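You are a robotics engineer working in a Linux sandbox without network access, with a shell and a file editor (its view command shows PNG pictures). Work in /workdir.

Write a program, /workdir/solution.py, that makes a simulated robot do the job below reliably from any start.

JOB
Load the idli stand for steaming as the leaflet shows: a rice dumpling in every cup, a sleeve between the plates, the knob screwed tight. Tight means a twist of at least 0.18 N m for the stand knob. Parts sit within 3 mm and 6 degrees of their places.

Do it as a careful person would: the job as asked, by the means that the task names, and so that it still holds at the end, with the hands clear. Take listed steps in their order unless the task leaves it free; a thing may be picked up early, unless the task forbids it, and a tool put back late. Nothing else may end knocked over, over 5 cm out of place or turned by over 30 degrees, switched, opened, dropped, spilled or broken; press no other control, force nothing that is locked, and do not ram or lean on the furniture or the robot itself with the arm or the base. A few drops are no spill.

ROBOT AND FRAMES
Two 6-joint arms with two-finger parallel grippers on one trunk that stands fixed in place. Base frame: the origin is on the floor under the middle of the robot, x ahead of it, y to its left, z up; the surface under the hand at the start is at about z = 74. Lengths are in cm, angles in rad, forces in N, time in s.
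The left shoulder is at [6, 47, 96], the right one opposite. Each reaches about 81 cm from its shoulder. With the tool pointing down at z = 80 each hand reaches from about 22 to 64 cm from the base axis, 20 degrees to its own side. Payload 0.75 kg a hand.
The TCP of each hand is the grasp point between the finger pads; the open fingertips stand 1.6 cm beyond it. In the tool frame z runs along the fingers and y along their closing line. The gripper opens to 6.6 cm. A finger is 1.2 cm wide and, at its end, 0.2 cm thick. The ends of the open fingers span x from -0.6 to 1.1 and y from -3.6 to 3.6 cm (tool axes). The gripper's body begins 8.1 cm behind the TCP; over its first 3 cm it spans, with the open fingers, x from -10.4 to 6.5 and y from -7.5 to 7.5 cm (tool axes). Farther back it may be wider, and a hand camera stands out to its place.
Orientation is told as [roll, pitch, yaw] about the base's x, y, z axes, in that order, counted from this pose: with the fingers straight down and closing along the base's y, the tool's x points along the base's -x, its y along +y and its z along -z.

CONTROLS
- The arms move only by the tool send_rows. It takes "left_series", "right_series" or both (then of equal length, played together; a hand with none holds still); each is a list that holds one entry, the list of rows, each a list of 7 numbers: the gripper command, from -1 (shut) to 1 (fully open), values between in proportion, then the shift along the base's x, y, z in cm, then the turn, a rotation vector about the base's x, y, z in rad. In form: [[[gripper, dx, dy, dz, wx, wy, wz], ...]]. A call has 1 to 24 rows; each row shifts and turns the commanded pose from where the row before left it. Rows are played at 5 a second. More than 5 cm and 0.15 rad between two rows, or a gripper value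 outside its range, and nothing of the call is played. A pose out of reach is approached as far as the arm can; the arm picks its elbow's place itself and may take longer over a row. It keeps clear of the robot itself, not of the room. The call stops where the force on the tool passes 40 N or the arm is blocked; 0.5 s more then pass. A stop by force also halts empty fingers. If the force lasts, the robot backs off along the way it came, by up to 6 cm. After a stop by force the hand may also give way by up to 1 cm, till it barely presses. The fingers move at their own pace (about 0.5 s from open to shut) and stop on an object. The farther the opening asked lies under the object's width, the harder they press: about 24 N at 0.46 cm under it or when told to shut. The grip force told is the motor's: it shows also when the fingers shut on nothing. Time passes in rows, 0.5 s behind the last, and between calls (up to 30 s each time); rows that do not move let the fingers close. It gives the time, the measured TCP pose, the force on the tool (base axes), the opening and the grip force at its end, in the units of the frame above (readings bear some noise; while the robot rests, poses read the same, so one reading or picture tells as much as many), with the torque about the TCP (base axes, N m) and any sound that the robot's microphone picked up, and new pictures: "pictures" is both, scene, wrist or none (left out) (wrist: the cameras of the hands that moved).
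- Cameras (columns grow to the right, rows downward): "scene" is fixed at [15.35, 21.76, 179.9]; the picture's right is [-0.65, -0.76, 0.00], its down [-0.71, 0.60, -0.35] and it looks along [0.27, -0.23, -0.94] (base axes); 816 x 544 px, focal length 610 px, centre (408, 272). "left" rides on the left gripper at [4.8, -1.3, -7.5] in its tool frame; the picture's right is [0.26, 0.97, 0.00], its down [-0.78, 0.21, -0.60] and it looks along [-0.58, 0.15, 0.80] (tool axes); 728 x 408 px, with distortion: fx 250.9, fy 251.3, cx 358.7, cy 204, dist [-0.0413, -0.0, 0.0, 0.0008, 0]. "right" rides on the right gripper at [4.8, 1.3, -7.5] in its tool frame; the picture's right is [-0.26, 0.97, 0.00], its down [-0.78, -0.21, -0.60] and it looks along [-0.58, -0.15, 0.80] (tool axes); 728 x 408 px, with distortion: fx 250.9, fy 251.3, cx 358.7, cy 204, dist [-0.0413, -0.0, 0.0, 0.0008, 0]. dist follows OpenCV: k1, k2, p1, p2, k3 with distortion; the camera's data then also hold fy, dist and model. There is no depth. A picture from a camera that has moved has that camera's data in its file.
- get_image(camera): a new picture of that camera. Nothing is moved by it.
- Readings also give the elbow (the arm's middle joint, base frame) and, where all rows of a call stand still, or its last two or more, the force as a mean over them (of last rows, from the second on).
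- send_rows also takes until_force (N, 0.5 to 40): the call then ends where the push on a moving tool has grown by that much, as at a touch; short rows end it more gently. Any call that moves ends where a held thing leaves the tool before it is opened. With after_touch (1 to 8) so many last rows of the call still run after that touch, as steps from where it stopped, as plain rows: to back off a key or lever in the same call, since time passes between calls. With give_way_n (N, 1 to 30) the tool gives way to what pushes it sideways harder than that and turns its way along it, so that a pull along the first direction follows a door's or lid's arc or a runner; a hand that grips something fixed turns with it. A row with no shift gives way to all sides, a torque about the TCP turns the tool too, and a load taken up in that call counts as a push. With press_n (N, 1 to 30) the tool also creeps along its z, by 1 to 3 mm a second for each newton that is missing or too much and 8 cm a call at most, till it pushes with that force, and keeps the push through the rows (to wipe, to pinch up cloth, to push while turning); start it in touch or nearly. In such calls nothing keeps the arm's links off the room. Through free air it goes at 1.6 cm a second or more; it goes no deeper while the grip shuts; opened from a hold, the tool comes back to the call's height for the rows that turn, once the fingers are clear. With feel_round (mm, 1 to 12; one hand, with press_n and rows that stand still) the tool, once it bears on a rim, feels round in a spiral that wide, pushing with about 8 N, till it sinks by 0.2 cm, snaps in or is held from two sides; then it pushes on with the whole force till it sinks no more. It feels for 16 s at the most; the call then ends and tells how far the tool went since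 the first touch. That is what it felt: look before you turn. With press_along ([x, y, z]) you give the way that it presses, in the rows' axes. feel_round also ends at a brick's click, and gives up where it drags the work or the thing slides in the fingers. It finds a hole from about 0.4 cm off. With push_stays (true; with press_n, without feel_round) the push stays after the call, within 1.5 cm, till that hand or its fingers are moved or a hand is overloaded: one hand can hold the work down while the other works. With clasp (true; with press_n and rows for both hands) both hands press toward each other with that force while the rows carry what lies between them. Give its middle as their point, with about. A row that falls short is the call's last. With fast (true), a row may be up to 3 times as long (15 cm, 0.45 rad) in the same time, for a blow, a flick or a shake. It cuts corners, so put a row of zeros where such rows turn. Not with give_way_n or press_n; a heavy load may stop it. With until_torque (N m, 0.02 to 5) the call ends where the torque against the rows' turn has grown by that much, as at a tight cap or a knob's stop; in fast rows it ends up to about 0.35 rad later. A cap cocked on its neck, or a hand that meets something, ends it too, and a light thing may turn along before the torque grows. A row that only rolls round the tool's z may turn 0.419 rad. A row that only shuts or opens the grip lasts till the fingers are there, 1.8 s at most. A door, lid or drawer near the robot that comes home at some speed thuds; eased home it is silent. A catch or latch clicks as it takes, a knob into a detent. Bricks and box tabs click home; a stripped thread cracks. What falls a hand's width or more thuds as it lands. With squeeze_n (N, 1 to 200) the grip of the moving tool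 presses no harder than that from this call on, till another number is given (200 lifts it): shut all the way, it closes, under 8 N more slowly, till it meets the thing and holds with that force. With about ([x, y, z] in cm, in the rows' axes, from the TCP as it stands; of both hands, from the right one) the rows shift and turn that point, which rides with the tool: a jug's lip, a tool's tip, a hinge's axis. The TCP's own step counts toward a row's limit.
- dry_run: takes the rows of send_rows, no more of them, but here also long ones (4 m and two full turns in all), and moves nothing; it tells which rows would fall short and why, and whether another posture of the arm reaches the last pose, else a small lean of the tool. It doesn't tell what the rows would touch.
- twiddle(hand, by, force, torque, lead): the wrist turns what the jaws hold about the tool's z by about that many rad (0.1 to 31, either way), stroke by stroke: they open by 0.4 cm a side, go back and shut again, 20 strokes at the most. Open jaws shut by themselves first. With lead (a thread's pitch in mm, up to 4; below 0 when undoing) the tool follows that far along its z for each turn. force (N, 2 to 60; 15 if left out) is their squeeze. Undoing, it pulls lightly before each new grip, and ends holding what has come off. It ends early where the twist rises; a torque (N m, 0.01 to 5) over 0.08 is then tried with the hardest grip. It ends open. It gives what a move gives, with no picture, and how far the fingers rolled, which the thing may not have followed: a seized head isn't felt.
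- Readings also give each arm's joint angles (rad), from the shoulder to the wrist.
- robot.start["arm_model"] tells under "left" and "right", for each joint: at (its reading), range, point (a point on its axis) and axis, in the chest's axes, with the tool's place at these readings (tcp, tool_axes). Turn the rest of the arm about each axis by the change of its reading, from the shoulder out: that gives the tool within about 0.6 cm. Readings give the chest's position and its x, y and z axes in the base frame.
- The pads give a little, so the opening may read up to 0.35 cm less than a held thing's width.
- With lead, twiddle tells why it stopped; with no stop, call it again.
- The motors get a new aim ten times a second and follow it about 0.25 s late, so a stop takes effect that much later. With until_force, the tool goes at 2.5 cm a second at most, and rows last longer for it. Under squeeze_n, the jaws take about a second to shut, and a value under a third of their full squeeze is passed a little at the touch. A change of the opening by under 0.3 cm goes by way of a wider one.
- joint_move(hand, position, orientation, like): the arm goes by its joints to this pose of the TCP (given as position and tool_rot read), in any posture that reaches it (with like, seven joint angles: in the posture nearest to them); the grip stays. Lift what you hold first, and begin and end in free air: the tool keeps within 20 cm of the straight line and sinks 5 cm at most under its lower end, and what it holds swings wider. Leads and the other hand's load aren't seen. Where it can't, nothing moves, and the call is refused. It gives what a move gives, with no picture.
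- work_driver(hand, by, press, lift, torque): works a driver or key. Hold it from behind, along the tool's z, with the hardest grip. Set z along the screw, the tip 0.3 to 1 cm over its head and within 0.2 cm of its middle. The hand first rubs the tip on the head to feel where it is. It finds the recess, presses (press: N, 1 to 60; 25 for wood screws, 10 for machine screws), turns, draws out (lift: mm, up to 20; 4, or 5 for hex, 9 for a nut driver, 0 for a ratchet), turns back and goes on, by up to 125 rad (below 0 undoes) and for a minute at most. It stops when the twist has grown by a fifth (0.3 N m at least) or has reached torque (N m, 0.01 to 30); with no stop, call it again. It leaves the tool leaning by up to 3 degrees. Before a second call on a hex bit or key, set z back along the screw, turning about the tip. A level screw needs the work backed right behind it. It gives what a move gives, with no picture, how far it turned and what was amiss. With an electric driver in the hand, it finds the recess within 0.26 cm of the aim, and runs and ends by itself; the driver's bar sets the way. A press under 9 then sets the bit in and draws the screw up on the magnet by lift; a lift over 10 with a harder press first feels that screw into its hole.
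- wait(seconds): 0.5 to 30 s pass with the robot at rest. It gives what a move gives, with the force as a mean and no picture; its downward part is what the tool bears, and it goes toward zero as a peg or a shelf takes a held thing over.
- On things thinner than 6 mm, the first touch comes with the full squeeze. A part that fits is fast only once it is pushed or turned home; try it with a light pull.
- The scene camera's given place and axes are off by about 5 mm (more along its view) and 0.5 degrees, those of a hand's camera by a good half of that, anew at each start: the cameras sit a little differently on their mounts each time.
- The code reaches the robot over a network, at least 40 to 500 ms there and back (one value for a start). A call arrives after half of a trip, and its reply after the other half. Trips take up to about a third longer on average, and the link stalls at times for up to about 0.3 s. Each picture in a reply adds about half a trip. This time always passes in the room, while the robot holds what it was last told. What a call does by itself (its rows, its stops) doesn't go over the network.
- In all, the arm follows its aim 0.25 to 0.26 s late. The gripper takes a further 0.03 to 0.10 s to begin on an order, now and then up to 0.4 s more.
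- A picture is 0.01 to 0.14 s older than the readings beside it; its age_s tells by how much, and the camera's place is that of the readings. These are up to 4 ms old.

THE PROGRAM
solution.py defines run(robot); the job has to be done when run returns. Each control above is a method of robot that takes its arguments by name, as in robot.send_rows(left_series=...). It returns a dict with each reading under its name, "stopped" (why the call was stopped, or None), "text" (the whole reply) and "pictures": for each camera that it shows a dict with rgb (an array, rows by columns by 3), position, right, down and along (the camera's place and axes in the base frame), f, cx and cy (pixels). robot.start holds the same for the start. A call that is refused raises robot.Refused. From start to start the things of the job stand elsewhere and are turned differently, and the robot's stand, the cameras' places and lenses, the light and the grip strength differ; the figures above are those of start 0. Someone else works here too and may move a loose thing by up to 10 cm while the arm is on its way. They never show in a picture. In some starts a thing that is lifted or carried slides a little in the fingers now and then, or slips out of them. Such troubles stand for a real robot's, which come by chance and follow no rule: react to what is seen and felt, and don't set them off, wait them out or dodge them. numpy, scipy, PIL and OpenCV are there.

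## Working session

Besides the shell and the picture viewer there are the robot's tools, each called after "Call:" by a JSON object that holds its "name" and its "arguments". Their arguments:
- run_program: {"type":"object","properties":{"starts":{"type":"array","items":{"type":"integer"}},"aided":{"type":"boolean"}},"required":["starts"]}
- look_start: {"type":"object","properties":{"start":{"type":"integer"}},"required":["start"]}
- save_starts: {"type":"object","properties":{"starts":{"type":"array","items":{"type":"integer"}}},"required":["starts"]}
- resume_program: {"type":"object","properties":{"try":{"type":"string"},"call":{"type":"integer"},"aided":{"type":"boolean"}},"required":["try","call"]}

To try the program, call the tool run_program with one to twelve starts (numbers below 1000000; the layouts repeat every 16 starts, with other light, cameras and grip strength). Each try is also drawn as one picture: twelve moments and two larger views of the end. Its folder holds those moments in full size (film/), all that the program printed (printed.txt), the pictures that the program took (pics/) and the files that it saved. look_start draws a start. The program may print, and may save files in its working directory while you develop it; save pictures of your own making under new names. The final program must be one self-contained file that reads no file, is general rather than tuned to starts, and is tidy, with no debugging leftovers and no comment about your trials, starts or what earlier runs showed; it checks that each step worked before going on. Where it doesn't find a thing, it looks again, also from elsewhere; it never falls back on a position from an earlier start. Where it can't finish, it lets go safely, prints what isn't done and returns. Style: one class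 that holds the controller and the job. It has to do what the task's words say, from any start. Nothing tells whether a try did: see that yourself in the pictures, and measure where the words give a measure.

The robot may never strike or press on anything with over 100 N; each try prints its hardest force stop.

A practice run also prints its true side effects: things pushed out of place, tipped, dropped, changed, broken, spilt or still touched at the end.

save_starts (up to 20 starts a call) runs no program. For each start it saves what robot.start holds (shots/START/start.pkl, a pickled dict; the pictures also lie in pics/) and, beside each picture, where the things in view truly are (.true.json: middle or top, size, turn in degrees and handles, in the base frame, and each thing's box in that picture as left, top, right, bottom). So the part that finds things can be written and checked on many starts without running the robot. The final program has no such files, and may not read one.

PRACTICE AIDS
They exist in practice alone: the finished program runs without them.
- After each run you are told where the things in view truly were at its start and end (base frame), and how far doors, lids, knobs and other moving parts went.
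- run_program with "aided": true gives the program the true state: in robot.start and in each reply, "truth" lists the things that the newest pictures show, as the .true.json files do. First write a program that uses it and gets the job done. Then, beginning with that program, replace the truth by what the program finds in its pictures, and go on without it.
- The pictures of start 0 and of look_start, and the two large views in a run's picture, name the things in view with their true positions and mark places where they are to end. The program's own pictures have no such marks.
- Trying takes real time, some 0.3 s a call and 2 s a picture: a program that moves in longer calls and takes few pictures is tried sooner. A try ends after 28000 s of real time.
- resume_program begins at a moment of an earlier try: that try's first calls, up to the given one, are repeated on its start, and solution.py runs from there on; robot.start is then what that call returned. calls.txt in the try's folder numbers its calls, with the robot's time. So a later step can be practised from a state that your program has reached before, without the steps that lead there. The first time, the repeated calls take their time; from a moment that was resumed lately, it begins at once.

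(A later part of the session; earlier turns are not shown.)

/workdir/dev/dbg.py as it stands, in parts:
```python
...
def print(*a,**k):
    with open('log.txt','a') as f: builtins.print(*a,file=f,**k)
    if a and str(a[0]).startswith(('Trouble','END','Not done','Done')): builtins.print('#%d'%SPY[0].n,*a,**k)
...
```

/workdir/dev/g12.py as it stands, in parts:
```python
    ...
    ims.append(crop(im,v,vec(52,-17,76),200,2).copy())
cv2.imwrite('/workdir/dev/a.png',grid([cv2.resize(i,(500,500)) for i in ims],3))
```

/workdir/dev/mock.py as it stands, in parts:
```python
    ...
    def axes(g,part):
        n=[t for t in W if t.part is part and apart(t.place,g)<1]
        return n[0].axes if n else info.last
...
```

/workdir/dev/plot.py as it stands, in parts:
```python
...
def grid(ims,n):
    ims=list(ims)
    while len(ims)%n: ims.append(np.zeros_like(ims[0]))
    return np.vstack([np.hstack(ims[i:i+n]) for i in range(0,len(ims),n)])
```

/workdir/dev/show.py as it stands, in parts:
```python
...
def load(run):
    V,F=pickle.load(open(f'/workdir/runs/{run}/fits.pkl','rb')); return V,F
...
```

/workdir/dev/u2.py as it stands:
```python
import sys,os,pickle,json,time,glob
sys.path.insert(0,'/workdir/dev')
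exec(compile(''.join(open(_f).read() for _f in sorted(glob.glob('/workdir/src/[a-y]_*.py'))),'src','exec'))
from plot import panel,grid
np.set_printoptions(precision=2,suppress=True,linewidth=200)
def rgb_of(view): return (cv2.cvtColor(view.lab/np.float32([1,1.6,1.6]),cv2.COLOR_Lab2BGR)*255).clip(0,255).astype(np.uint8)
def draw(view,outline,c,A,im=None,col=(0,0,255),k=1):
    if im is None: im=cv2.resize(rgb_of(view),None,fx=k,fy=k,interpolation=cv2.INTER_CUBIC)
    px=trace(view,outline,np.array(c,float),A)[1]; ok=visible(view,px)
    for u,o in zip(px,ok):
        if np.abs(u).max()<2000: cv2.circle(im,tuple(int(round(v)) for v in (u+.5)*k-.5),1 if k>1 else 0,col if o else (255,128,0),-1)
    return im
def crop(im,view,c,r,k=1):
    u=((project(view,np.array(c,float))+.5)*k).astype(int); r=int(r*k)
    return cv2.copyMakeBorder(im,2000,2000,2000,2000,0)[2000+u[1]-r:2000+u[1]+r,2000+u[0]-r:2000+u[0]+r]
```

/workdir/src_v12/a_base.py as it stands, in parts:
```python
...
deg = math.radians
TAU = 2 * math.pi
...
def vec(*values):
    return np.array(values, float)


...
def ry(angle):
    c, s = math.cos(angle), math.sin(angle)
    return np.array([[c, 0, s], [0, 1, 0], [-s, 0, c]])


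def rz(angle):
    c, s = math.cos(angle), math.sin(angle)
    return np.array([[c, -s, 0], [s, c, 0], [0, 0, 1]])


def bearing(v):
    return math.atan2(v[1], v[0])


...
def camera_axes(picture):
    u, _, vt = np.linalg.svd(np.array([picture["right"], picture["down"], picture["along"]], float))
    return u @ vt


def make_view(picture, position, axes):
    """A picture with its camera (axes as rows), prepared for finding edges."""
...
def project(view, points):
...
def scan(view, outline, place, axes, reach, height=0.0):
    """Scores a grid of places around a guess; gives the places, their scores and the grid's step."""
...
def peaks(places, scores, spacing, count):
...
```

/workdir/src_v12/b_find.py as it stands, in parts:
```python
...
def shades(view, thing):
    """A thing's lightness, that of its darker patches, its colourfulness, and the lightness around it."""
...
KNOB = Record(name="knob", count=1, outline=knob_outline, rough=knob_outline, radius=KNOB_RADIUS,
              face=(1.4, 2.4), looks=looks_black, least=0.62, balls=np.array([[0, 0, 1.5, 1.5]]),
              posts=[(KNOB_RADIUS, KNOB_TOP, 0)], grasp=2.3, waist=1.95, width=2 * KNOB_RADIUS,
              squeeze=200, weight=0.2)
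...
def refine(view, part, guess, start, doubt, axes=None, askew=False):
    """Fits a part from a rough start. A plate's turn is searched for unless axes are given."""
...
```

View /workdir/runs/039_start2011/film.png

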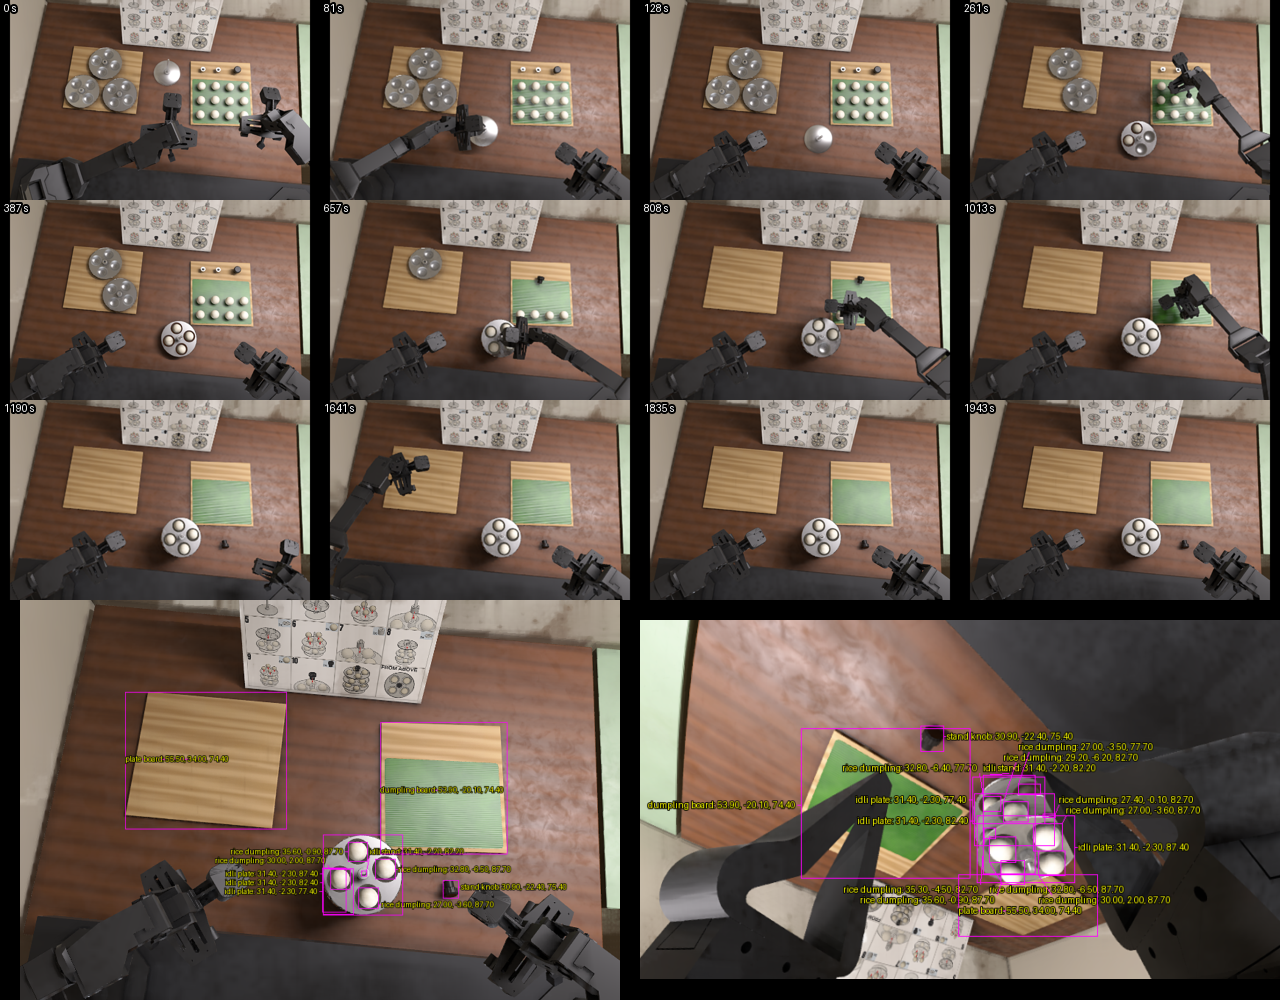

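```bash
cd /workdir/runs/039_start2011; cat printed.txt; ls pics/*.png | sed 's/pics\///; s/.png//' | sort -n | tr '\n' ' '; echo; grep -v "send_rows\|get_image" calls.txt | tr '\n' ';'; echo; cat pics/959_right.json | head -c 900; awk '$2>900 && $2<1300' calls.txt | awk '{printf "%s:%s%s ", $1,$2,substr($4,1,1)}'
```

```text
Trouble: the left arm was stopped.
Trouble: the right arm was stopped.
Trouble: the knob is not where it was.
Trouble: the knob is not where it was.
Trouble: the knob is not where it was.
Trouble: no knob is to be seen.
Trouble: the knob is not where it was.
Not done: knobs still to be put on: 1; the knob is not screwed tight.
000_left 000_right 000_scene 003_scene 006_left 008_left 011_left 015_left 017_left 021_right 024_right 026_right 030_right 032_right 035_scene 039_left 071_right 076_left 091_scene 093_right 098_left 107_left 110_right 114_right 130_right 134_right 142_right 149_right 153_right 164_right 172_right 174_right 178_right 188_right 192_right 195_right 205_right 214_right 217_right 221_right 233_right 236_right 239_right 253_right 256_right 259_scene 262_right 264_right 266_right 270_right 281_right 286_right 300_right 304_left 310_left 314_right 317_right 334_right 337_right 344_right 352_right 355_right 361_right 369_right 372_right 382_right 388_right 391_right 399_right 404_right 408_right 412_right 420_right 422_right 434_right 438_left 448_left 452_right 455_right 465_right 468_right 475_right 482_right 485_right 491_right 499_right 502_right 508_right 515_right 518_right 531_scene 533_right 536_right 538_right 541_right 558_right 560_right 563_right 565_right 567_right 570_right 577_right 583_right 586_right 589_right 599_right 602_right 605_right 613_scene 615_right 618_right 622_right 624_right 626_right 629_right 652_right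 659_scene 661_right 664_right 667_right 669_right 671_right 675_right 683_scene 685_right 688_right 691_right 693_right 695_right 697_scene 700_right 702_right 704_right 707_right 709_right 711_right 714_right 716_right 718_right 721_right 723_right 726_right 729_right 731_right 733_right 736_right 738_right 740_right 743_right 745_right 747_right 751_right 753_right 755_right 758_right 760_right 762_right 765_right 767_right 769_right 772_right 774_right 777_right 781_right 783_right 785_right 788_right 790_right 792_right 795_right 797_right 799_right 803_right 805_right 807_right 810_right 812_right 814_right 817_right 819_right 822_right 824_right 826_right 830_right 832_right 834_right 838_left 840_left 842_left 845_left 847_left 849_left 852_left 854_left 856_left 860_left 862_left 864_left 867_left 869_left 871_left 874_left 876_left 878_left 881_left 883_left 885_left 889_left 891_left 893_left 896_left 898_left 900_left 903_left 905_left 907_left 910_left 912_left 914_left 918_left 920_left 922_left 925_left 927_left 929_left 932_left 934_left 936_left 939_left 941_left 943_left 946_left 948_left 950_left 957_scene 959_right 962_right 964_scene 967_right 969_right 971_right 974_right 976_right 978_right 982_right 990_scene 992_right 995_right 998_right 1000_right 1002_right 
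1 2.7 s joint_move;2 3.9 s joint_move;67 120.2 s wait;70 122.8 s joint_move;71 123.8 s wait;474 808.1 s wait;476 810.0 s wait;479 813.5 s joint_move;554 953.7 s wait;556 955.5 s wait;599 1036.2 s wait;601 1038.0 s wait;622 1083.5 s wait;624 1085.3 s wait;889 1828.4 s wait;891 1830.2 s wait;920 1893.1 s wait;922 1894.9 s wait;940 1937.0 s wait;942 1938.8 s wait;
{"position": [14.47, -8.41, 106.64], "right": [-0.2791, 0.9511, 0.1318], "down": [0.3588, -0.024, 0.9331], "along": [0.8908, 0.3078, -0.3345], "f": 250.9, "cx": 358.7, "cy": 204.0, "fy": 251.3, "dist": [-0.0413, -0.0, 0.0, 0.0008, 0], "model": "radial", "age_s": 0.034}525:904.4s 526:904.4g 527:906.8s 528:907.5s 529:909.1s 530:911.6s 531:911.7g 532:912.9s 533:917.9s 534:917.9g 535:920.0s 536:925.0s 537:925.0g 538:926.1s 539:927.8s 540:930.0s 541:931.3s 542:932.7s 543:934.3s 544:935.2s 545:936.8s 546:939.3s 547:939.4g 548:940.6s 549:945.6s 550:945.6g 551:948.2s 552:952.5s 553:952.5g 554:953.7w 555:954.4s 556:955.5w 557:956.2s 558:958.0s 559:961.6s 560:961.6g 561:965.5s 562:965.6g 563:966.8s 564:971.7s 565:971.8g 566:972.8s 567:978.2s 568:979.2s 569:979.2g 570:983.8s 571:983.9g 572:986.9s 573:986.9g 574:996.1s 575:998.5s 576:998.6g 577:999.7s 578:1001.5s 579:1002.8s 580:1004.2s 581:1005.5s 582:1006.5s 583:1007.9s 584:1013.3s 585:1017.4s 586:1018.8s 587:1019.5s 588:1020.3s 589:1021.1s 590:1021.8s 591:1022.6s 592:1024.0s 593:1024.9s 594:1026.5s 595:1027.5s 596:1032.8s 597:1035.0s 598:1035.0g 599:1036.2w 600:1037.0s 601:1038.0w 602:1038.8s 603:1040.5s 604:1042.3s 605:1042.3g 606:1046.1s 607:1046.2g 608:1047.3s 609:1052.3s 610:1052.4g 611:1053.3s 612:1058.7s 613:1058.8g 614:1062.0s 615:1062.0g 616:1067.0s 617:1067.1g 618:1073.7s 619:1079.1s 620:1082.2s 621:1082.2g 622:1083.5w 623:1084.2s 624:1085.3w 625:1086.1s 626:1087.8s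 627:1093.2s 628:1094.0s 629:1094.0g 630:1097.8s 631:1097.9g 632:1099.3s 633:1104.2s 634:1104.3g 635:1105.3s 636:1110.6s 637:1110.7g 638:1114.0s 639:1114.0g 640:1119.0s 641:1119.1g 642:1128.2s 643:1128.3g 644:1129.6s 645:1131.6s 646:1131.7g 647:1134.9s 648:1134.9g 649:1139.9s 650:1140.0g 651:1141.5s 652:1144.9s 653:1144.9g 654:1148.1s 655:1148.2g 656:1153.2s 657:1153.2g 658:1159.9s 659:1162.7s 660:1162.7g 661:1165.9s 662:1166.1g 663:1171.1s 664:1171.1g 665:1179.0s 666:1182.0s 667:1182.0g 668:1185.2s 669:1185.3g 670:1190.4s 671:1190.4g 672:1197.8s 673:1200.5s 674:1200.6g 675:1203.9s 676:1203.9g 677:1208.9s 678:1209.0g 679:1217.2s 680:1221.6s 681:1221.7g 682:1224.8s 683:1224.9g 684:1229.9s 685:1230.0g 686:1237.6s 687:1240.1s 688:1240.2g 689:1243.4s 690:1243.4g 691:1248.5s 692:1248.5g 693:1257.1s 694:1259.9s 695:1260.0g 696:1263.2s 697:1263.2g 698:1268.3s 699:1268.3g 700:1277.0s 701:1280.7s 702:1280.8g 703:1284.0s 704:1284.0g 705:1289.0s 706:1289.1g 707:1296.2s 708:1299.6s 709:1299.7g 
```

```bash
cd /workdir; sed -n 158,262p src/e_job.py; sed -n 165,238p src/d_ctl.py
```

```text
        self.carry(arm, np.r_[in_hand(arm).place[:2], thing.place[2] + 3], R, speed=6.0, within=0.8)

    def inspect(self, arm):
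        """Measures how the held part sits in the fingers, in which it may have swung; gives the picture."""
        view, held = self.look(arm), in_hand(arm)
        pivot = held.place + held.part.grasp * held.axes[:, 2]
        lean, swings = (0.06, (0, 5, -5, 10, -10, 15, -15)) if held.part is PLATE else (0.04, (0, 10, -10))
        for swing in (rot(deg(angle) * arm.R[:, 1]) for angle in swings):
            found = locate(view, held.part, pivot + swing @ (held.place - pivot), 0.6, 0.8, lean, swing @ held.axes,
                           lenient=held.part is KNOB)
            if found and found.quality > 0.66:
                hold(arm, found)
                break
        return view

    def carry(self, arm, place, R, **options):
        """Moves the held thing straight to a place nearby."""
        self.move(arm, place - R @ arm.held.offset, R, **options)

    def release(self, arm, spare=1.6):
        """Opens the fingers and draws them back along their length."""
        arm.held, arm.load = None, 0.0
        self.grip(arm, min(arm.width + spare, OPEN))
        self.move(arm, arm.p - HOVER * arm.R[:, 2], arm.R, speed=6.0)

    def lower(self, arm, place, R, first=1.0):
        """Lets the held thing down over a place, in small steps from the height first on, till it rests.
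        A dumpling is held too softly to be felt, and goes by its height."""
        self.carry(arm, place + first * UP, R, speed=4.0, within=0.3)
        for height in np.arange(first - 0.4, -0.3 if arm.held.part is DUMPLING else -2.1, -0.4):
            self.carry(arm, place + height * UP, R, speed=4.0, learn=False)
            if in_hand(arm).place[2] - place[2] - height > 0.35 + 0.04 * arm.load:
                break
        self.press(arm, 0)

    def set_aside(self, arm):
        """Puts the held thing on a free patch of the table, as upright as the hand can hold it there."""
        part = arm.held.part
        spots = [make_thing(part, SITE + [x, arm.sign * y, 0]) for x in (0, 3, -3) for y in (20, 26, 32)]
        spot = max(spots, key=lambda s: min([apart(s.place, t.place) - t.part.radius - part.radius
                                             for t in self.loose] + [5]))
        tilt = math.degrees(righting(part, arm.held.turn[:, 2])[0])
        R = self.best_attitude(arm, spot, [tilt], range(-180, 180, 15))[1]
        landed = Record(part=part, place=np.zeros(3), axes=R @ arm.held.turn)
        place = spot.place - np.r_[middle_of(landed)[:2], np.vstack(hulls_of(landed))[:, 2].min()]
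        self.travel(arm, place + 3 * UP - R @ arm.held.offset, R)
        try:
            self.lower(arm, place, R, first=2.5 if part is STAND else 1.0)
        finally:
            self.loose.append(make_thing(part, spot.place, landed.axes if part is PLATE else EYE))
            self.release(arm)

    def put_right(self, things):
        """Sets one of these things on a free patch, upright if that can be done; else a dumpling that hems it in."""
        options = []
        for thing, arm in itertools.product(things, self.arms):
            axis = thing.axes[:, 2]
            yaws = bearing(thing.place - arm.shoulder) + np.arange(36) * TAU / 36
            if abs(axis[2]) < 0.85:
                yaws = bearing(axis) + vec(0, TAU / 2)
            for R in (attitude(yaw, deg(tilt)) for yaw in yaws for tilt in [*range(-36, 55, 6), 57, 60]):
                ease, lean = self.ease(arm, thing, R), righting(thing.part, R.T @ axis)[1]
                if ease > 0:
                    options.append((ease - 8 * lean - 20 * (arm is self.left), arm, thing, R))
        for dumpling in [] if options else self.loose:
            distance = min(apart(dumpling.place, middle_of(t)) for t in things)
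            if dumpling.part is DUMPLING and 0 < distance < 9:
                ease, R = self.best_attitude(self.right, dumpling, (12, 20, 28, 36))
                if ease > 0:
                    options.append((-distance, self.right, dumpling, R))
        if not options:
            raise RuntimeError(f"the {things[0].part.name} is out of the hands' reach")
        _, arm, thing, R = max(options, key=lambda option: option[0])
        self.take(arm, thing, R)
        self.set_aside(arm)

    def unsound(self, things):
        """The dumplings among some things that may lie tilted, as long as there is patience for them."""
        return [t for t in things if t.part is DUMPLING and not t.sound and self.turnings < 16]

    def stand_up(self, dumpling):
        """Looks from all round at a dumpling that was displaced, and turns it over unless it stands on its foot."""
        arm, middle = self.right, middle_of(dumpling)
        self.park(self.left)
        self.grip(arm, OPEN)
        others = [hull for t in without(self.loose, [dumpling]) for hull in hulls_of(t)]
        views = [hide(view, others) for view in self.views(arm, middle, 33, 5.5, range(-150, 151, 60))]
        found = dumpling_pose(views, middle)
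        if found:
            vars(dumpling).update(vars(found))
        if not dumpling.sound:
            self.turnings += 1
            self.put_right([dumpling])

    def fetch(self, part, tilts):
        """Takes a sleeve or the knob upright into the right hand, with one of these tilts; gives the attitude."""
        for _ in range(6):
            things = self.seek(part)
            options = [(*self.best_attitude(self.right, t, tilts), t) for t in things if upright(t.axes)]
            ease, R, thing = max(options, key=lambda option: option[0], default=(-1, None, None))
            if ease > 0:
                self.take(self.right, thing, R)
                return R
            self.put_right(things)
        raise RuntimeError(f"the {part.name} is not to be got at")
        if arm.load != -force:
            arm.load = -force
            self.move(arm, arm.p, arm.R, learn=False, relax=True)

    def grip(self, arm, opening, **options):
        arm.opening = opening
        self.send(arm, [np.zeros(6)], **options)

    # ------------------------------------------------------------ looking

    def look(self, arm):
        """A picture of the hand's camera, with the fingers and the other hand masked."""
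        picture = self.robot.get_image(camera=arm.name)["pictures"][arm.name]
        R = camera_axes(picture).T @ arm.lens_axes
        q = inverse(arm, picture["position"] - R @ arm.lens_place, R)
        if q is not None and np.abs(q - arm.q).max() < 0.05:
            set_joints(arm, q)
        view, other = make_view(picture, *camera_pose(arm, arm.q, arm.error)), self.other(arm)
        return hide(view, finger_hulls(arm) + ball_hulls(arm_balls(other, other.q)[20:39]))

    def overview(self):
        picture = self.robot.get_image(camera="scene")["pictures"]["scene"]
        view = make_view(picture, picture["position"] + self.scene_error[:3],
                         camera_axes(picture) @ rot(self.scene_error[3:]).T)
        return hide(view, [hull for arm in self.arms for hull in ball_hulls(arm_balls(arm, arm.q))])

    def pictures(self, arm, poses):
        """Pictures from those of these poses that the hand can get to, and at which it was never stopped."""
        for pose in poses:
            path = self.route(arm, *pose)
            if path is not None and all(np.abs(path[-1] - q).max() > 0.1 for q in arm.barred):
                arm.barred.append(path[-1])
                self.follow(arm, path, 19.0, relax=True)
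                arm.barred.pop()
                yield self.look(arm)

    def views(self, arm, target, tilt, distance, turns):
        """Pictures with the tool pointing at a target from several sides, in degrees from the arm's own."""
        attitudes = [attitude(bearing(target - arm.shoulder) + deg(turn), deg(tilt)) for turn in turns]
        return self.pictures(arm, [(target - distance * R[:, 2], R) for R in attitudes])

    def calibrate(self):
        """Finds each arm's joint offsets and each camera's error from the plates and dumplings."""
        view = self.overview()
        found = [f for f in survey(view, PLATE, BOARD) + survey(view, DUMPLING, BOARD) if f.quality > 0.62]
        things = [make_thing(f.part, (*f.place[:2], BOARD), f.axes) for f in found]
        targets = [[t.place for t in things if apart(t.place, arm.shoulder) < 60] for arm in self.arms]
        if not all(targets):
            raise RuntimeError("the plates and dumplings are not to be seen")
        first = np.cumsum([0] + [len(marks_of(t)) for t in things])
        marks = np.vstack([marks_of(t) for t in things])
        sightings = [make_sighting(view, dict(enumerate(found)), first)]
        self.loose = list(things)
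        self.note_large(view, [STAND])
        sides = ((0, 5, 18), (-45, 38, 15), (-65, 8, 16), (65, 8, 16),
                 (45, 38, 15), (0, 30, 15), (-30, 20, 17), (30, 20, 17))
        for arm, places in zip(self.arms, targets):
            target, count = np.mean(places, axis=0) + 2 * UP, 0
            for view in (view for turn, *pose in sides for view in self.views(arm, target, *pose, [turn])):
                seen = sight(view, things, arm.p)
                if seen:
                    sightings.append(make_sighting(view, seen, first, arm))
                    errors, self.scene_error, solved = solve_errors(self.arms, marks, sightings)
                    for each, error in zip(self.arms, errors):
                        each.error = error
                        set_joints(each, each.q)
                    for t, a, b in zip(things, first, first[1:]):
                        t.place[:2] = solved[a:b, :2].mean(0)
                    count += 1
                if count == 5:
                    break
            self.park(arm)
            if count < 3:
                raise RuntimeError(f"the {arm.name} hand's camera sees too little")
```

```bash
cd /workdir; cat > dev/pp.py <<'EOF'
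import sys,cv2,glob,numpy as np
run=sys.argv[1]; k=float(sys.argv[3]) if len(sys.argv)>3 else .7; ims=[]
for n in sys.argv[2].split(','):
    f=glob.glob(f'/workdir/runs/{run}/pics/{int(n):03d}_*.png')[0]; im=cv2.resize(cv2.imread(f),(int(728*k),int(408*k)),interpolation=cv2.INTER_AREA); im=(255*(im/255.)**.8).astype(np.uint8); cv2.putText(im,n,(4,18),0,.6,(0,255,255),2); ims.append(im)
c=max(1,1600//ims[0].shape[1])
while len(ims)%c: ims.append(0*ims[0])
cv2.imwrite('/workdir/dev/a.png',np.vstack([np.hstack(ims[i:i+c]) for i in range(0,len(ims),c)]))
EOF
python3 dev/pp.py 039_start2011 605,613,622,624,626,629,652,659,667,669,671,675
```

```text
(no output)
```

View /workdir/dev/a.png

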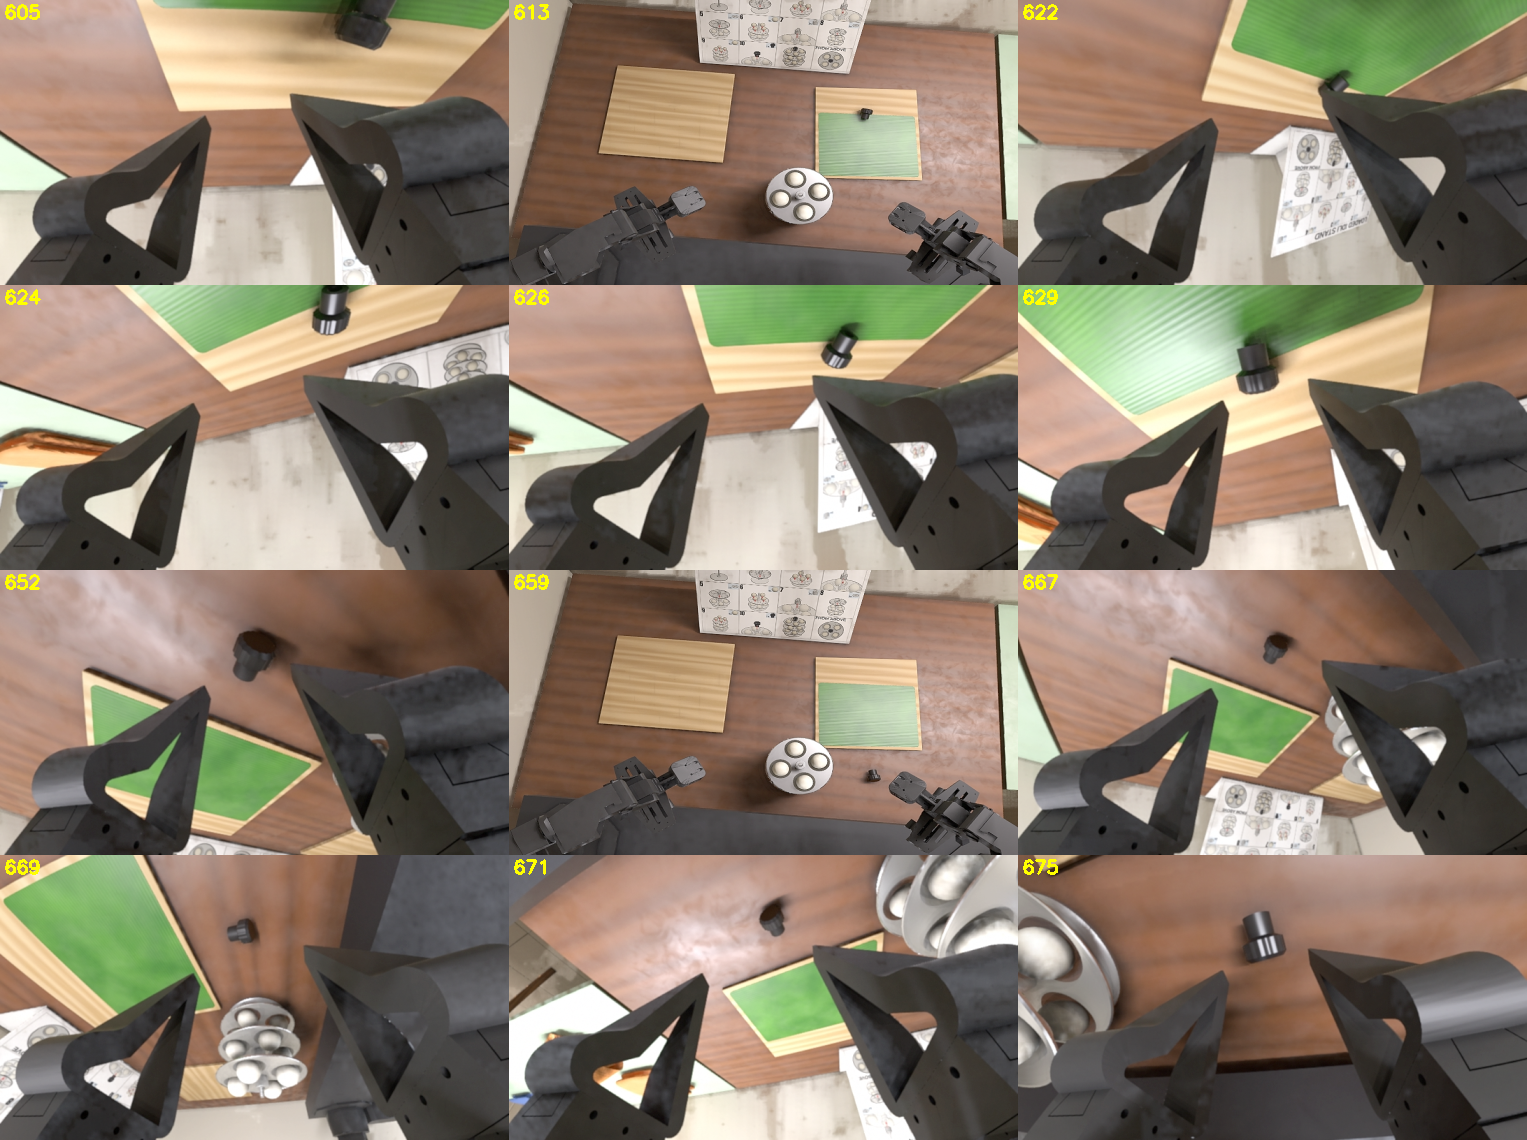

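```bash
cd /workdir; python3 dev/pp.py 039_start2011 266,270,281,334,352,369,382,399,404,408,412,420; sed -n 1,200p src/c_arm.py | grep -n "def righting" -A16; grep -n "def grasp_point" -A8 src/*.py | cut -d- -f3-;  grep -n "def hold" -A8 src/*.py | cut -d- -f3-; grep -n "def in_hand" -A8 src/*.py | cut -d- -f3-; grep -n "def jaws_for" -A5 src/*.py | cut -d- -f3-
```

```text
91:def righting(part, axis):
92-    """The tool's tilt that sets a part with this axis (in the tool's frame) most upright, and the lean left."""
93-    tilt = wrap(math.atan2(-axis[0], -axis[2]), TAU / 2 if part is SLEEVE else TAU)
94-    possible = float(np.clip(tilt, deg(-40), deg(54)))
95-    return possible, abs(tilt - possible)
96-
97-
98-def finger_hulls(arm):
99-    """Convex bodies around the two fingers, for masking them in pictures."""
100-    blade = [(-0.4, 0, 1.6), (0.95, 0, 1.6), (-0.4, 0.25, 1.6), (0.95, 0.25, 1.6),
101-             (1.65, 0, -2.1), (1.65, 1.8, -2.1), (-1.3, 0, -3.8), (-1.3, 2.0, -3.8)]
102-    root = [(x, y, z) for x, z in ((1.6, -2.1), (2.55, -3.5), (2.6, -5.0), (-1.3, -3.8), (-2.0, -8), (2.0, -8))
103-            for y in (0, 2.5)]
104-    return [arm.p + ((np.array(body) + [0, arm.width / 2, 0]) * [1, s, 1]) @ arm.R.T
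105-            for body in (blade, root) for s in (1, -1)]
106-
107-
src/c_arm.py:64:def grasp_point(thing, R):
    """Where the tool stands when it holds a thing with this attitude: near the fingers' ends,
    and at their very ends where the hand lies flat to reach far."""
    pinch = vec(0.3, 0, 0.4 if thing.part is STAND else 0.9)
    if R[2, 2] < -0.995:
        pinch = vec(0, 0, 0.7)
    elif R[2, 2] > -math.cos(deg(54.5)):
        pinch = vec(0.1, 0, 1.75)
    return middle_of(thing) - R @ pinch
src/c_arm.py:85:def hold(arm, thing):
    """Notes how a thing sits in the hand."""
    arm.held = Record(part=thing.part, offset=arm.R.T @ (thing.place - arm.p), turn=arm.R.T @ thing.axes)
    arm.load, arm.snags = thing.part.weight, 0


def righting(part, axis):
    """The tool's tilt that sets a part with this axis (in the tool's frame) most upright, and the lean left."""
    tilt = wrap(math.atan2(-axis[0], -axis[2]), TAU / 2 if part is SLEEVE else TAU)
src/c_arm.py:80:def in_hand(arm):
    """The held thing where it is now."""
    return Record(part=arm.held.part, place=arm.p + arm.R @ arm.held.offset, axes=arm.R @ arm.held.turn)


def hold(arm, thing):
    """Notes how a thing sits in the hand."""
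    arm.held = Record(part=thing.part, offset=arm.R.T @ (thing.place - arm.p), turn=arm.R.T @ thing.axes)
    arm.load, arm.snags = thing.part.weight, 0
src/c_arm.py:75:def jaws_for(part):
    """The opening with which the fingers go round a part."""
    return min(part.width + 2.0, 5.3)


def in_hand(arm):
```

View /workdir/dev/a.png

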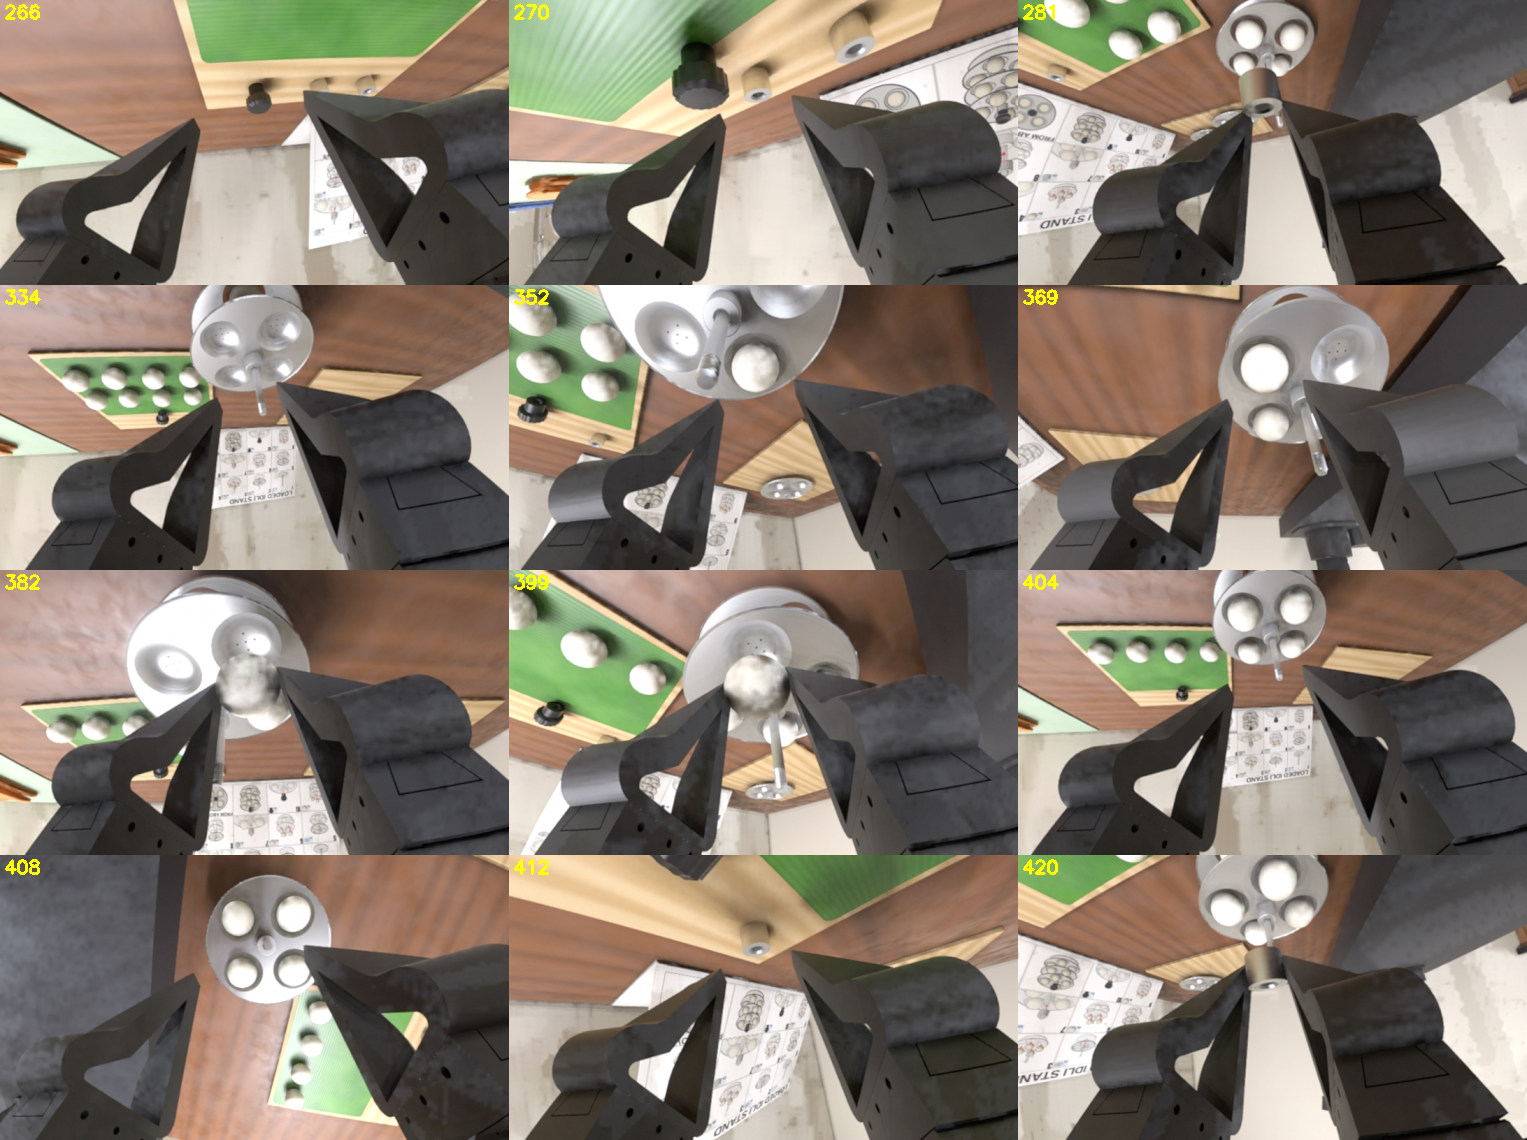

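```bash
cd /workdir/dev; cat > k1.py <<'EOF'
from show import *
RUN='/workdir/runs/039_start2011'
def pic(n,run=RUN):
    f=glob.glob(f'{run}/pics/{n:03d}_*.png')[0]; j=json.load(open(f[:-4]+'.json')); j['rgb']=cv2.imread(f)[...,::-1].copy(); j['position']=np.array(j['position'])
    return make_view(j,j['position'],camera_axes(j))
def ray(v,px,z):
    x=(np.array(px)-v.centre)/v.focal
    for _ in range(5): x=(np.array(px)-v.centre)/v.focal/(1+v.lens[0]*(x@x))
    d=np.r_[x,1]@v.axes; return v.position+d*(z-v.position[2])/d[2]
if __name__=='__main__':
    ims=[]
    for n,px in ((675,(352,115)),(962,None),(982,None),(629,(340,115)),(652,(362,120))):
        v=pic(n)
        if px is None:
            g=project(v,vec(30.9,-22.4,75.4)); L=cv2.GaussianBlur(v.lab[...,0],(0,0),8); sub=L[max(int(g[1])-50,0):int(g[1])+50,int(g[0])-50:int(g[0])+50]; i=np.unravel_index(sub.argmin(),sub.shape); px=(int(g[0])-50+i[1],max(int(g[1])-50,0)+i[0])
        m=ray(v,px,75.4 if n!=629 else 76.3); R=[]
        for k in range(24):
            ax=rz(k*TAU/24)@ry(deg(83)); g=m-1.6*ax[:,2]
            places,scores,step=scan(v,knob_outline,g,ax,1.6,.9)
            for s in [g,*peaks(places,scores,3*step,3)]:
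                R.append(refine(v,KNOB,g,s,[1.6,1.6,.9,.1,.1,.1],ax))
        f=max(R,key=lambda f:f.quality); sh=shades(v,f)
        print(n,m,'q %.2f'%f.quality,f.sure,f.place,f.axes[:,2],'yaw %.0f'%np.degrees(bearing(f.axes[:,2])),vars(sh))
        im=cv2.resize(rgb_of(v),None,fx=4,fy=4,interpolation=cv2.INTER_CUBIC); im=(255*(im/255.)**.7).astype(np.uint8); draw(v,knob_outline,f.place,f.axes,im,k=4); ims.append(crop(im,v,m,62,4))
    cv2.imwrite('a.png',grid(ims,3))
EOF
python3 k1.py
```

```text
675 [ 30.98 -21.7   75.4 ] q 0.89 False [ 32.4  -21.2   75.26] [-0.98 -0.18  0.12] yaw -169 {'light': np.float32(50.231895), 'dark': np.float32(34.819412), 'colour': np.float32(0.07984831), 'around': np.float32(38.94455)}
962 [ 31.55 -20.36  75.4 ] q 0.76 True [ 33.37 -20.63  74.66] [-0.85 -0.5   0.13] yaw -149 {'light': np.float32(13.097369), 'dark': np.float32(10.841213), 'colour': np.float32(0.14508678), 'around': np.float32(50.16696)}
982 [ 29.82 -20.33  75.4 ] q 0.82 False [ 32.29 -21.21  75.16] [-0.93 -0.2   0.3 ] yaw -168 {'light': np.float32(57.80902), 'dark': np.float32(47.37124), 'colour': np.float32(0.079516), 'around': np.float32(43.217716)}
629 [ 59.71 -18.75  76.3 ] q 0.91 True [ 58.6  -18.77  75.52] [ 0.96 -0.13  0.23] yaw -8 {'light': np.float32(10.58071), 'dark': np.float32(6.591061), 'colour': np.float32(0.050864138), 'around': np.float32(84.84068)}
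652 [ 30.69 -21.97  75.4 ] q 0.76 True [ 32.72 -21.57  74.79] [-0.96 -0.19  0.2 ] yaw -169 {'light': np.float32(14.936937), 'dark': np.float32(13.068629), 'colour': np.float32(0.084007934), 'around': np.float32(36.64057)}
```

View /workdir/dev/a.png

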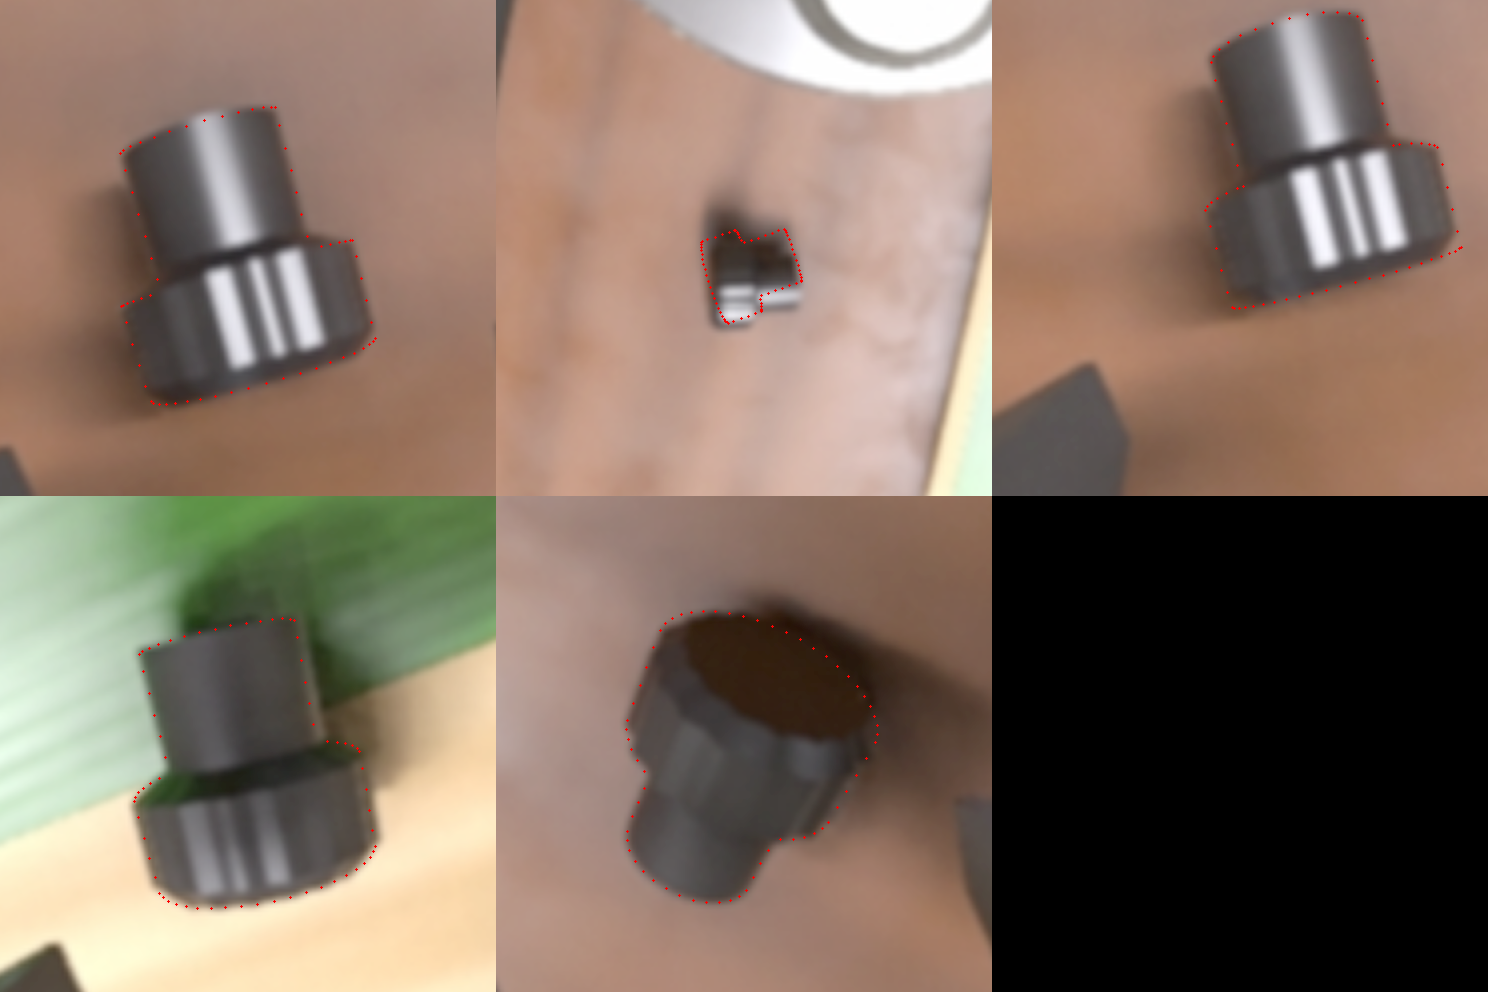

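```bash
cd /workdir; sed -n 1,76p dev/dbg.py | cut -c1-260; grep -n "took" -B3 runs/038_start99/log.txt | sed -n 8,22p | cut -c1-420
```

```text
import pickle, traceback, time, os, zlib, base64
np.set_printoptions(precision=2,suppress=True,linewidth=200)
import builtins
def print(*a,**k):
    with open('log.txt','a') as f: builtins.print(*a,file=f,**k)
    if a and str(a[0]).startswith(('Trouble','END','Not done','Done')): builtins.print('#%d'%SPY[0].n,*a,**k)
class Spy:
    def __init__(s,robot,n=0): s.r=robot; s.start=robot.start; s.Refused=robot.Refused; s.truth=robot.start.get('truth'); s.n=n; s.t=0; s.last=robot.start; s.tt={}
    def __getattr__(s,name):
        def f(**k):
            if s.t>CAP[0]: raise TimeoutError('cap')
            o=getattr(s.r,name)(**k); s.n+=1; s.t=o.get('time',s.t)
            if 'left_position' in o: s.last=o
            if 'truth' in o: s.truth=o['truth']
            extra=[l for l in o['text'].split('\n') if not l.startswith(('time','left_','right_','chest','taken','left joints allow','right joints allow','truth','stops so far'))]
            if o.get('stopped') or extra: print('  #%d %s'%(s.n,name),o.get('stopped'),extra)
            for t in s.truth or []:
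                c=t['centre']
                if t['name'] in('idli plate','idli stand') and apart(c,SITE)<2.5 and c[2]<87.6:
                    key=(t['name'],round(c[2])); old=s.tt.get(key)
                    if old and (abs(wrap(t['yaw']-old[2],360))>=2 or apart(c,old)>=0.2): print('   SHIFT #%d'%s.n,key,old,'->',(*c[:2],t['yaw']),[f.name for f in traceback.extract_stack() if f.name not in('f','send','call','play','follow','move','run')][-3:]);
                    if not old: s.tt[key]=(*c[:2],t['yaw'])
            P=[t for t in s.truth or [] if t['name']=='idli plate' and apart(t['centre'],SITE)<4 and 87<t['centre'][2]<87.8]
            for t in P and s.truth or []:
                if 'dumpl' in t['name'] and abs(t['centre'][2]-87.7)<.25 and apart(t['centre'],P[0]['centre'])<5.3:
                    rel=rz(-deg(P[0]['yaw']-45))@(vec(*t['centre'])-P[0]['centre']); k=round(bearing(rel)/(TAU/4))%4; e=(rel-4.5*heading(k*TAU/4))[:2]; old=s.tt.get(('d',k))
                    if old is None or norm(e-old)>.15:
                        s.tt['d',k]=e
                        if old is not None: print('   DMOVE #%d'%s.n,k,old,'->',e,[f.name for f in traceback.extract_stack() if f.name not in('f','send','call','play','follow','move','run')][-3:])
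            if o.get('stopped') and 'left the tool' in o['stopped']: print('   SLIP',s.t,o['left_position'],o['right_position'])
            if TRACE[0] and name!='get_image':
                a,w=TRACE[0]; print('      #%d t=%.1f'%(s.n,s.t),o[a+'_position'],'w',o[a+'_grip_width'],o[a+'_finger_force'],'F',o[a+'_ft_force'],[(*t['centre'],t['yaw'],t['tilt']) for t in s.truth or [] if any(x in t['name'] for x in w) and apart(t['centre']
            return o
        return f
CAP=[1350]; TRACE=[None]; SPY=[None]; VIEWS={}; FITS=[]; VERBOSE=[True]
def tr(job,name,near=None): return [(*t['centre'],t['yaw'],t['tilt']) for t in job.robot.truth or [] if name in t['name'] and (near is None or apart(t['centre'],near)<9)]
_mv=make_view
def make_view(picture,position,axes):
    v=_mv(picture,position,axes); v.n=SPY[0].n if SPY[0] else 0
    VIEWS[v.n]=(dict({k:picture[k] for k in picture if k!='rgb'},png=cv2.imencode('.png',picture['rgb'])[1]),position,axes); return v
def _log(view,name,guess,f,extra=()):
    FITS.append((view.n,name,guess,f and (f.place,f.axes,f.quality,f.seen),np.packbits(view.hidden),extra))
    if VERBOSE[0]: print('    #%d %s'%(view.n,name),guess,f and ('d',(f.place-guess).round(2).tolist(),'q %.2f seen %.2f'%(f.quality,f.seen),np.degrees(rotvec(f.axes)).round(1).tolist()))
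_loc=locate
def locate(view,part,guess,*a,**k):
    f=_loc(view,part,guess,*a,**k); _log(view,part.name,guess.copy(),f,(a,k)); return f
_rod=locate_rod
def locate_rod(view,foot,low):
    f=_rod(view,foot,low)
    if f: f.axes,f.seen=EYE,0
    _log(view,'rod',foot+ROD_TOP*UP,f,low); return f
def _wrap(name,show):
    g=getattr(IdliLoader,name)
    def f(self,*a,**k):
        r=g(self,*a,**k)
        if VERBOSE[0]: show(self,r,*a,**k)
        return r
    setattr(IdliLoader,name,f)
def _mvshow(s,r,arm,p,R,**k):
    if k.get('speed',8)<=5 and VERBOSE[0]>1: print('    #%d move'%s.robot.n,arm.name[0],p,'err',arm.p-p,np.degrees(rotvec(arm.R@R.T)).round(1),'F',s.robot.last[arm.name+'_ft_force'],'w',arm.width)
_wrap('move',_mvshow)
def _off(s,arm):
    st=tr(s,'idli stand'); return [vec(*t[:2])-st[0][:2] for t in tr(s,arm.held.part.name,SITE) if t[2]>90 and st and t[2]<97 and (arm.held.part is not PLATE or t[2]>91)]
_pd=IdliLoader.push_down
def push_down(s,arm,R,top,depths):
    c=s.carry; log=[]
    def carry(arm,place,R,**k):
        c(arm,place,R,**k); log.append('%.1f:%s%s'%(place[2]-top[2],(in_hand(arm).place-place).round(2),_off(s,arm) if len(log)<2 else ''))
    s.carry=carry
    try: r=_pd(s,arm,R,top,depths)
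    finally: del s.carry; print('   PUSH #%d'%s.robot.n,arm.held and arm.held.part.name,*log)
    print('   PUSHED',r); return r
IdliLoader.push_down=push_down
_wrap('roll',lambda s,r,arm,a,**k:print('   roll #%d %.2f'%(s.robot.n,arm.q[5]),arm.p,'M',s.robot.last['right_torque'][2],'F',s.robot.last['right_ft_force'],r,tr(s,'knob'),tr(s,'idli stand')))
10:   took t=126.3 plate [48.95 52.49 74.92] yaw -68 tilt 40 w 2.0 [(48.6, 52.6, 79.5, 90.0, 0)]
--
25-T [('stand', 30.8, -2.1, 82.2, -81.0, 0), ('plate', 30.8, -2.2, 77.4, 61.0, 0)]
26-== #87 t=177 add_dumpling
27-    #90 dumpling [ 58.3  -23.06  74.89] ('d', [-0.04, 0.1, 0.19], 'q 0.98 seen 1.00', [-0.0, 0.0, -0.0])
28:   took t=190.7 dumpling [ 58.26 -22.96  75.08] yaw 25 tilt 12 w 3.53 [(51.6, -22.7, 76.6, -99.0, 0)]
--
33-T [('stand', 30.8, -2.1, 82.2, -81.0, 0), ('plate', 30.8, -2.2, 77.4, 61.0, 0)]
34-== #104 t=208 add_dumpling
35-    #107 dumpling [ 58.11 -10.22  74.93] ('d', [-0.16, 0.0, 0.1], 'q 0.98 seen 1.00', [-0.0, 0.0, -0.0])
36:   took t=223.3 dumpling [ 57.95 -10.22  75.03] yaw 35 tilt 20 w 3.6 [(51.4, -9.9, 76.6, 161.0, 0), (57.5, -3.7, 76.6, 131.0, 0), (57.8, -10.3, 79.2, -179.0, 0)]
--
49-T [('stand', 30.8, -2.1, 82.2, -81.0, 0), ('plate', 30.8, -2.2, 77.4, 61.0, 0), ('dumpl', 29.3, 2.1, 77.7, 115.0, 0)]
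50-== #123 t=244 add_dumpling
51-    #126 dumpling [ 57.9  -16.62  74.94] ('d', [-0.09, -0.0, 0.12], 'q 0.98 seen 1.00', [-0.0, 0.0, -0.0])
```

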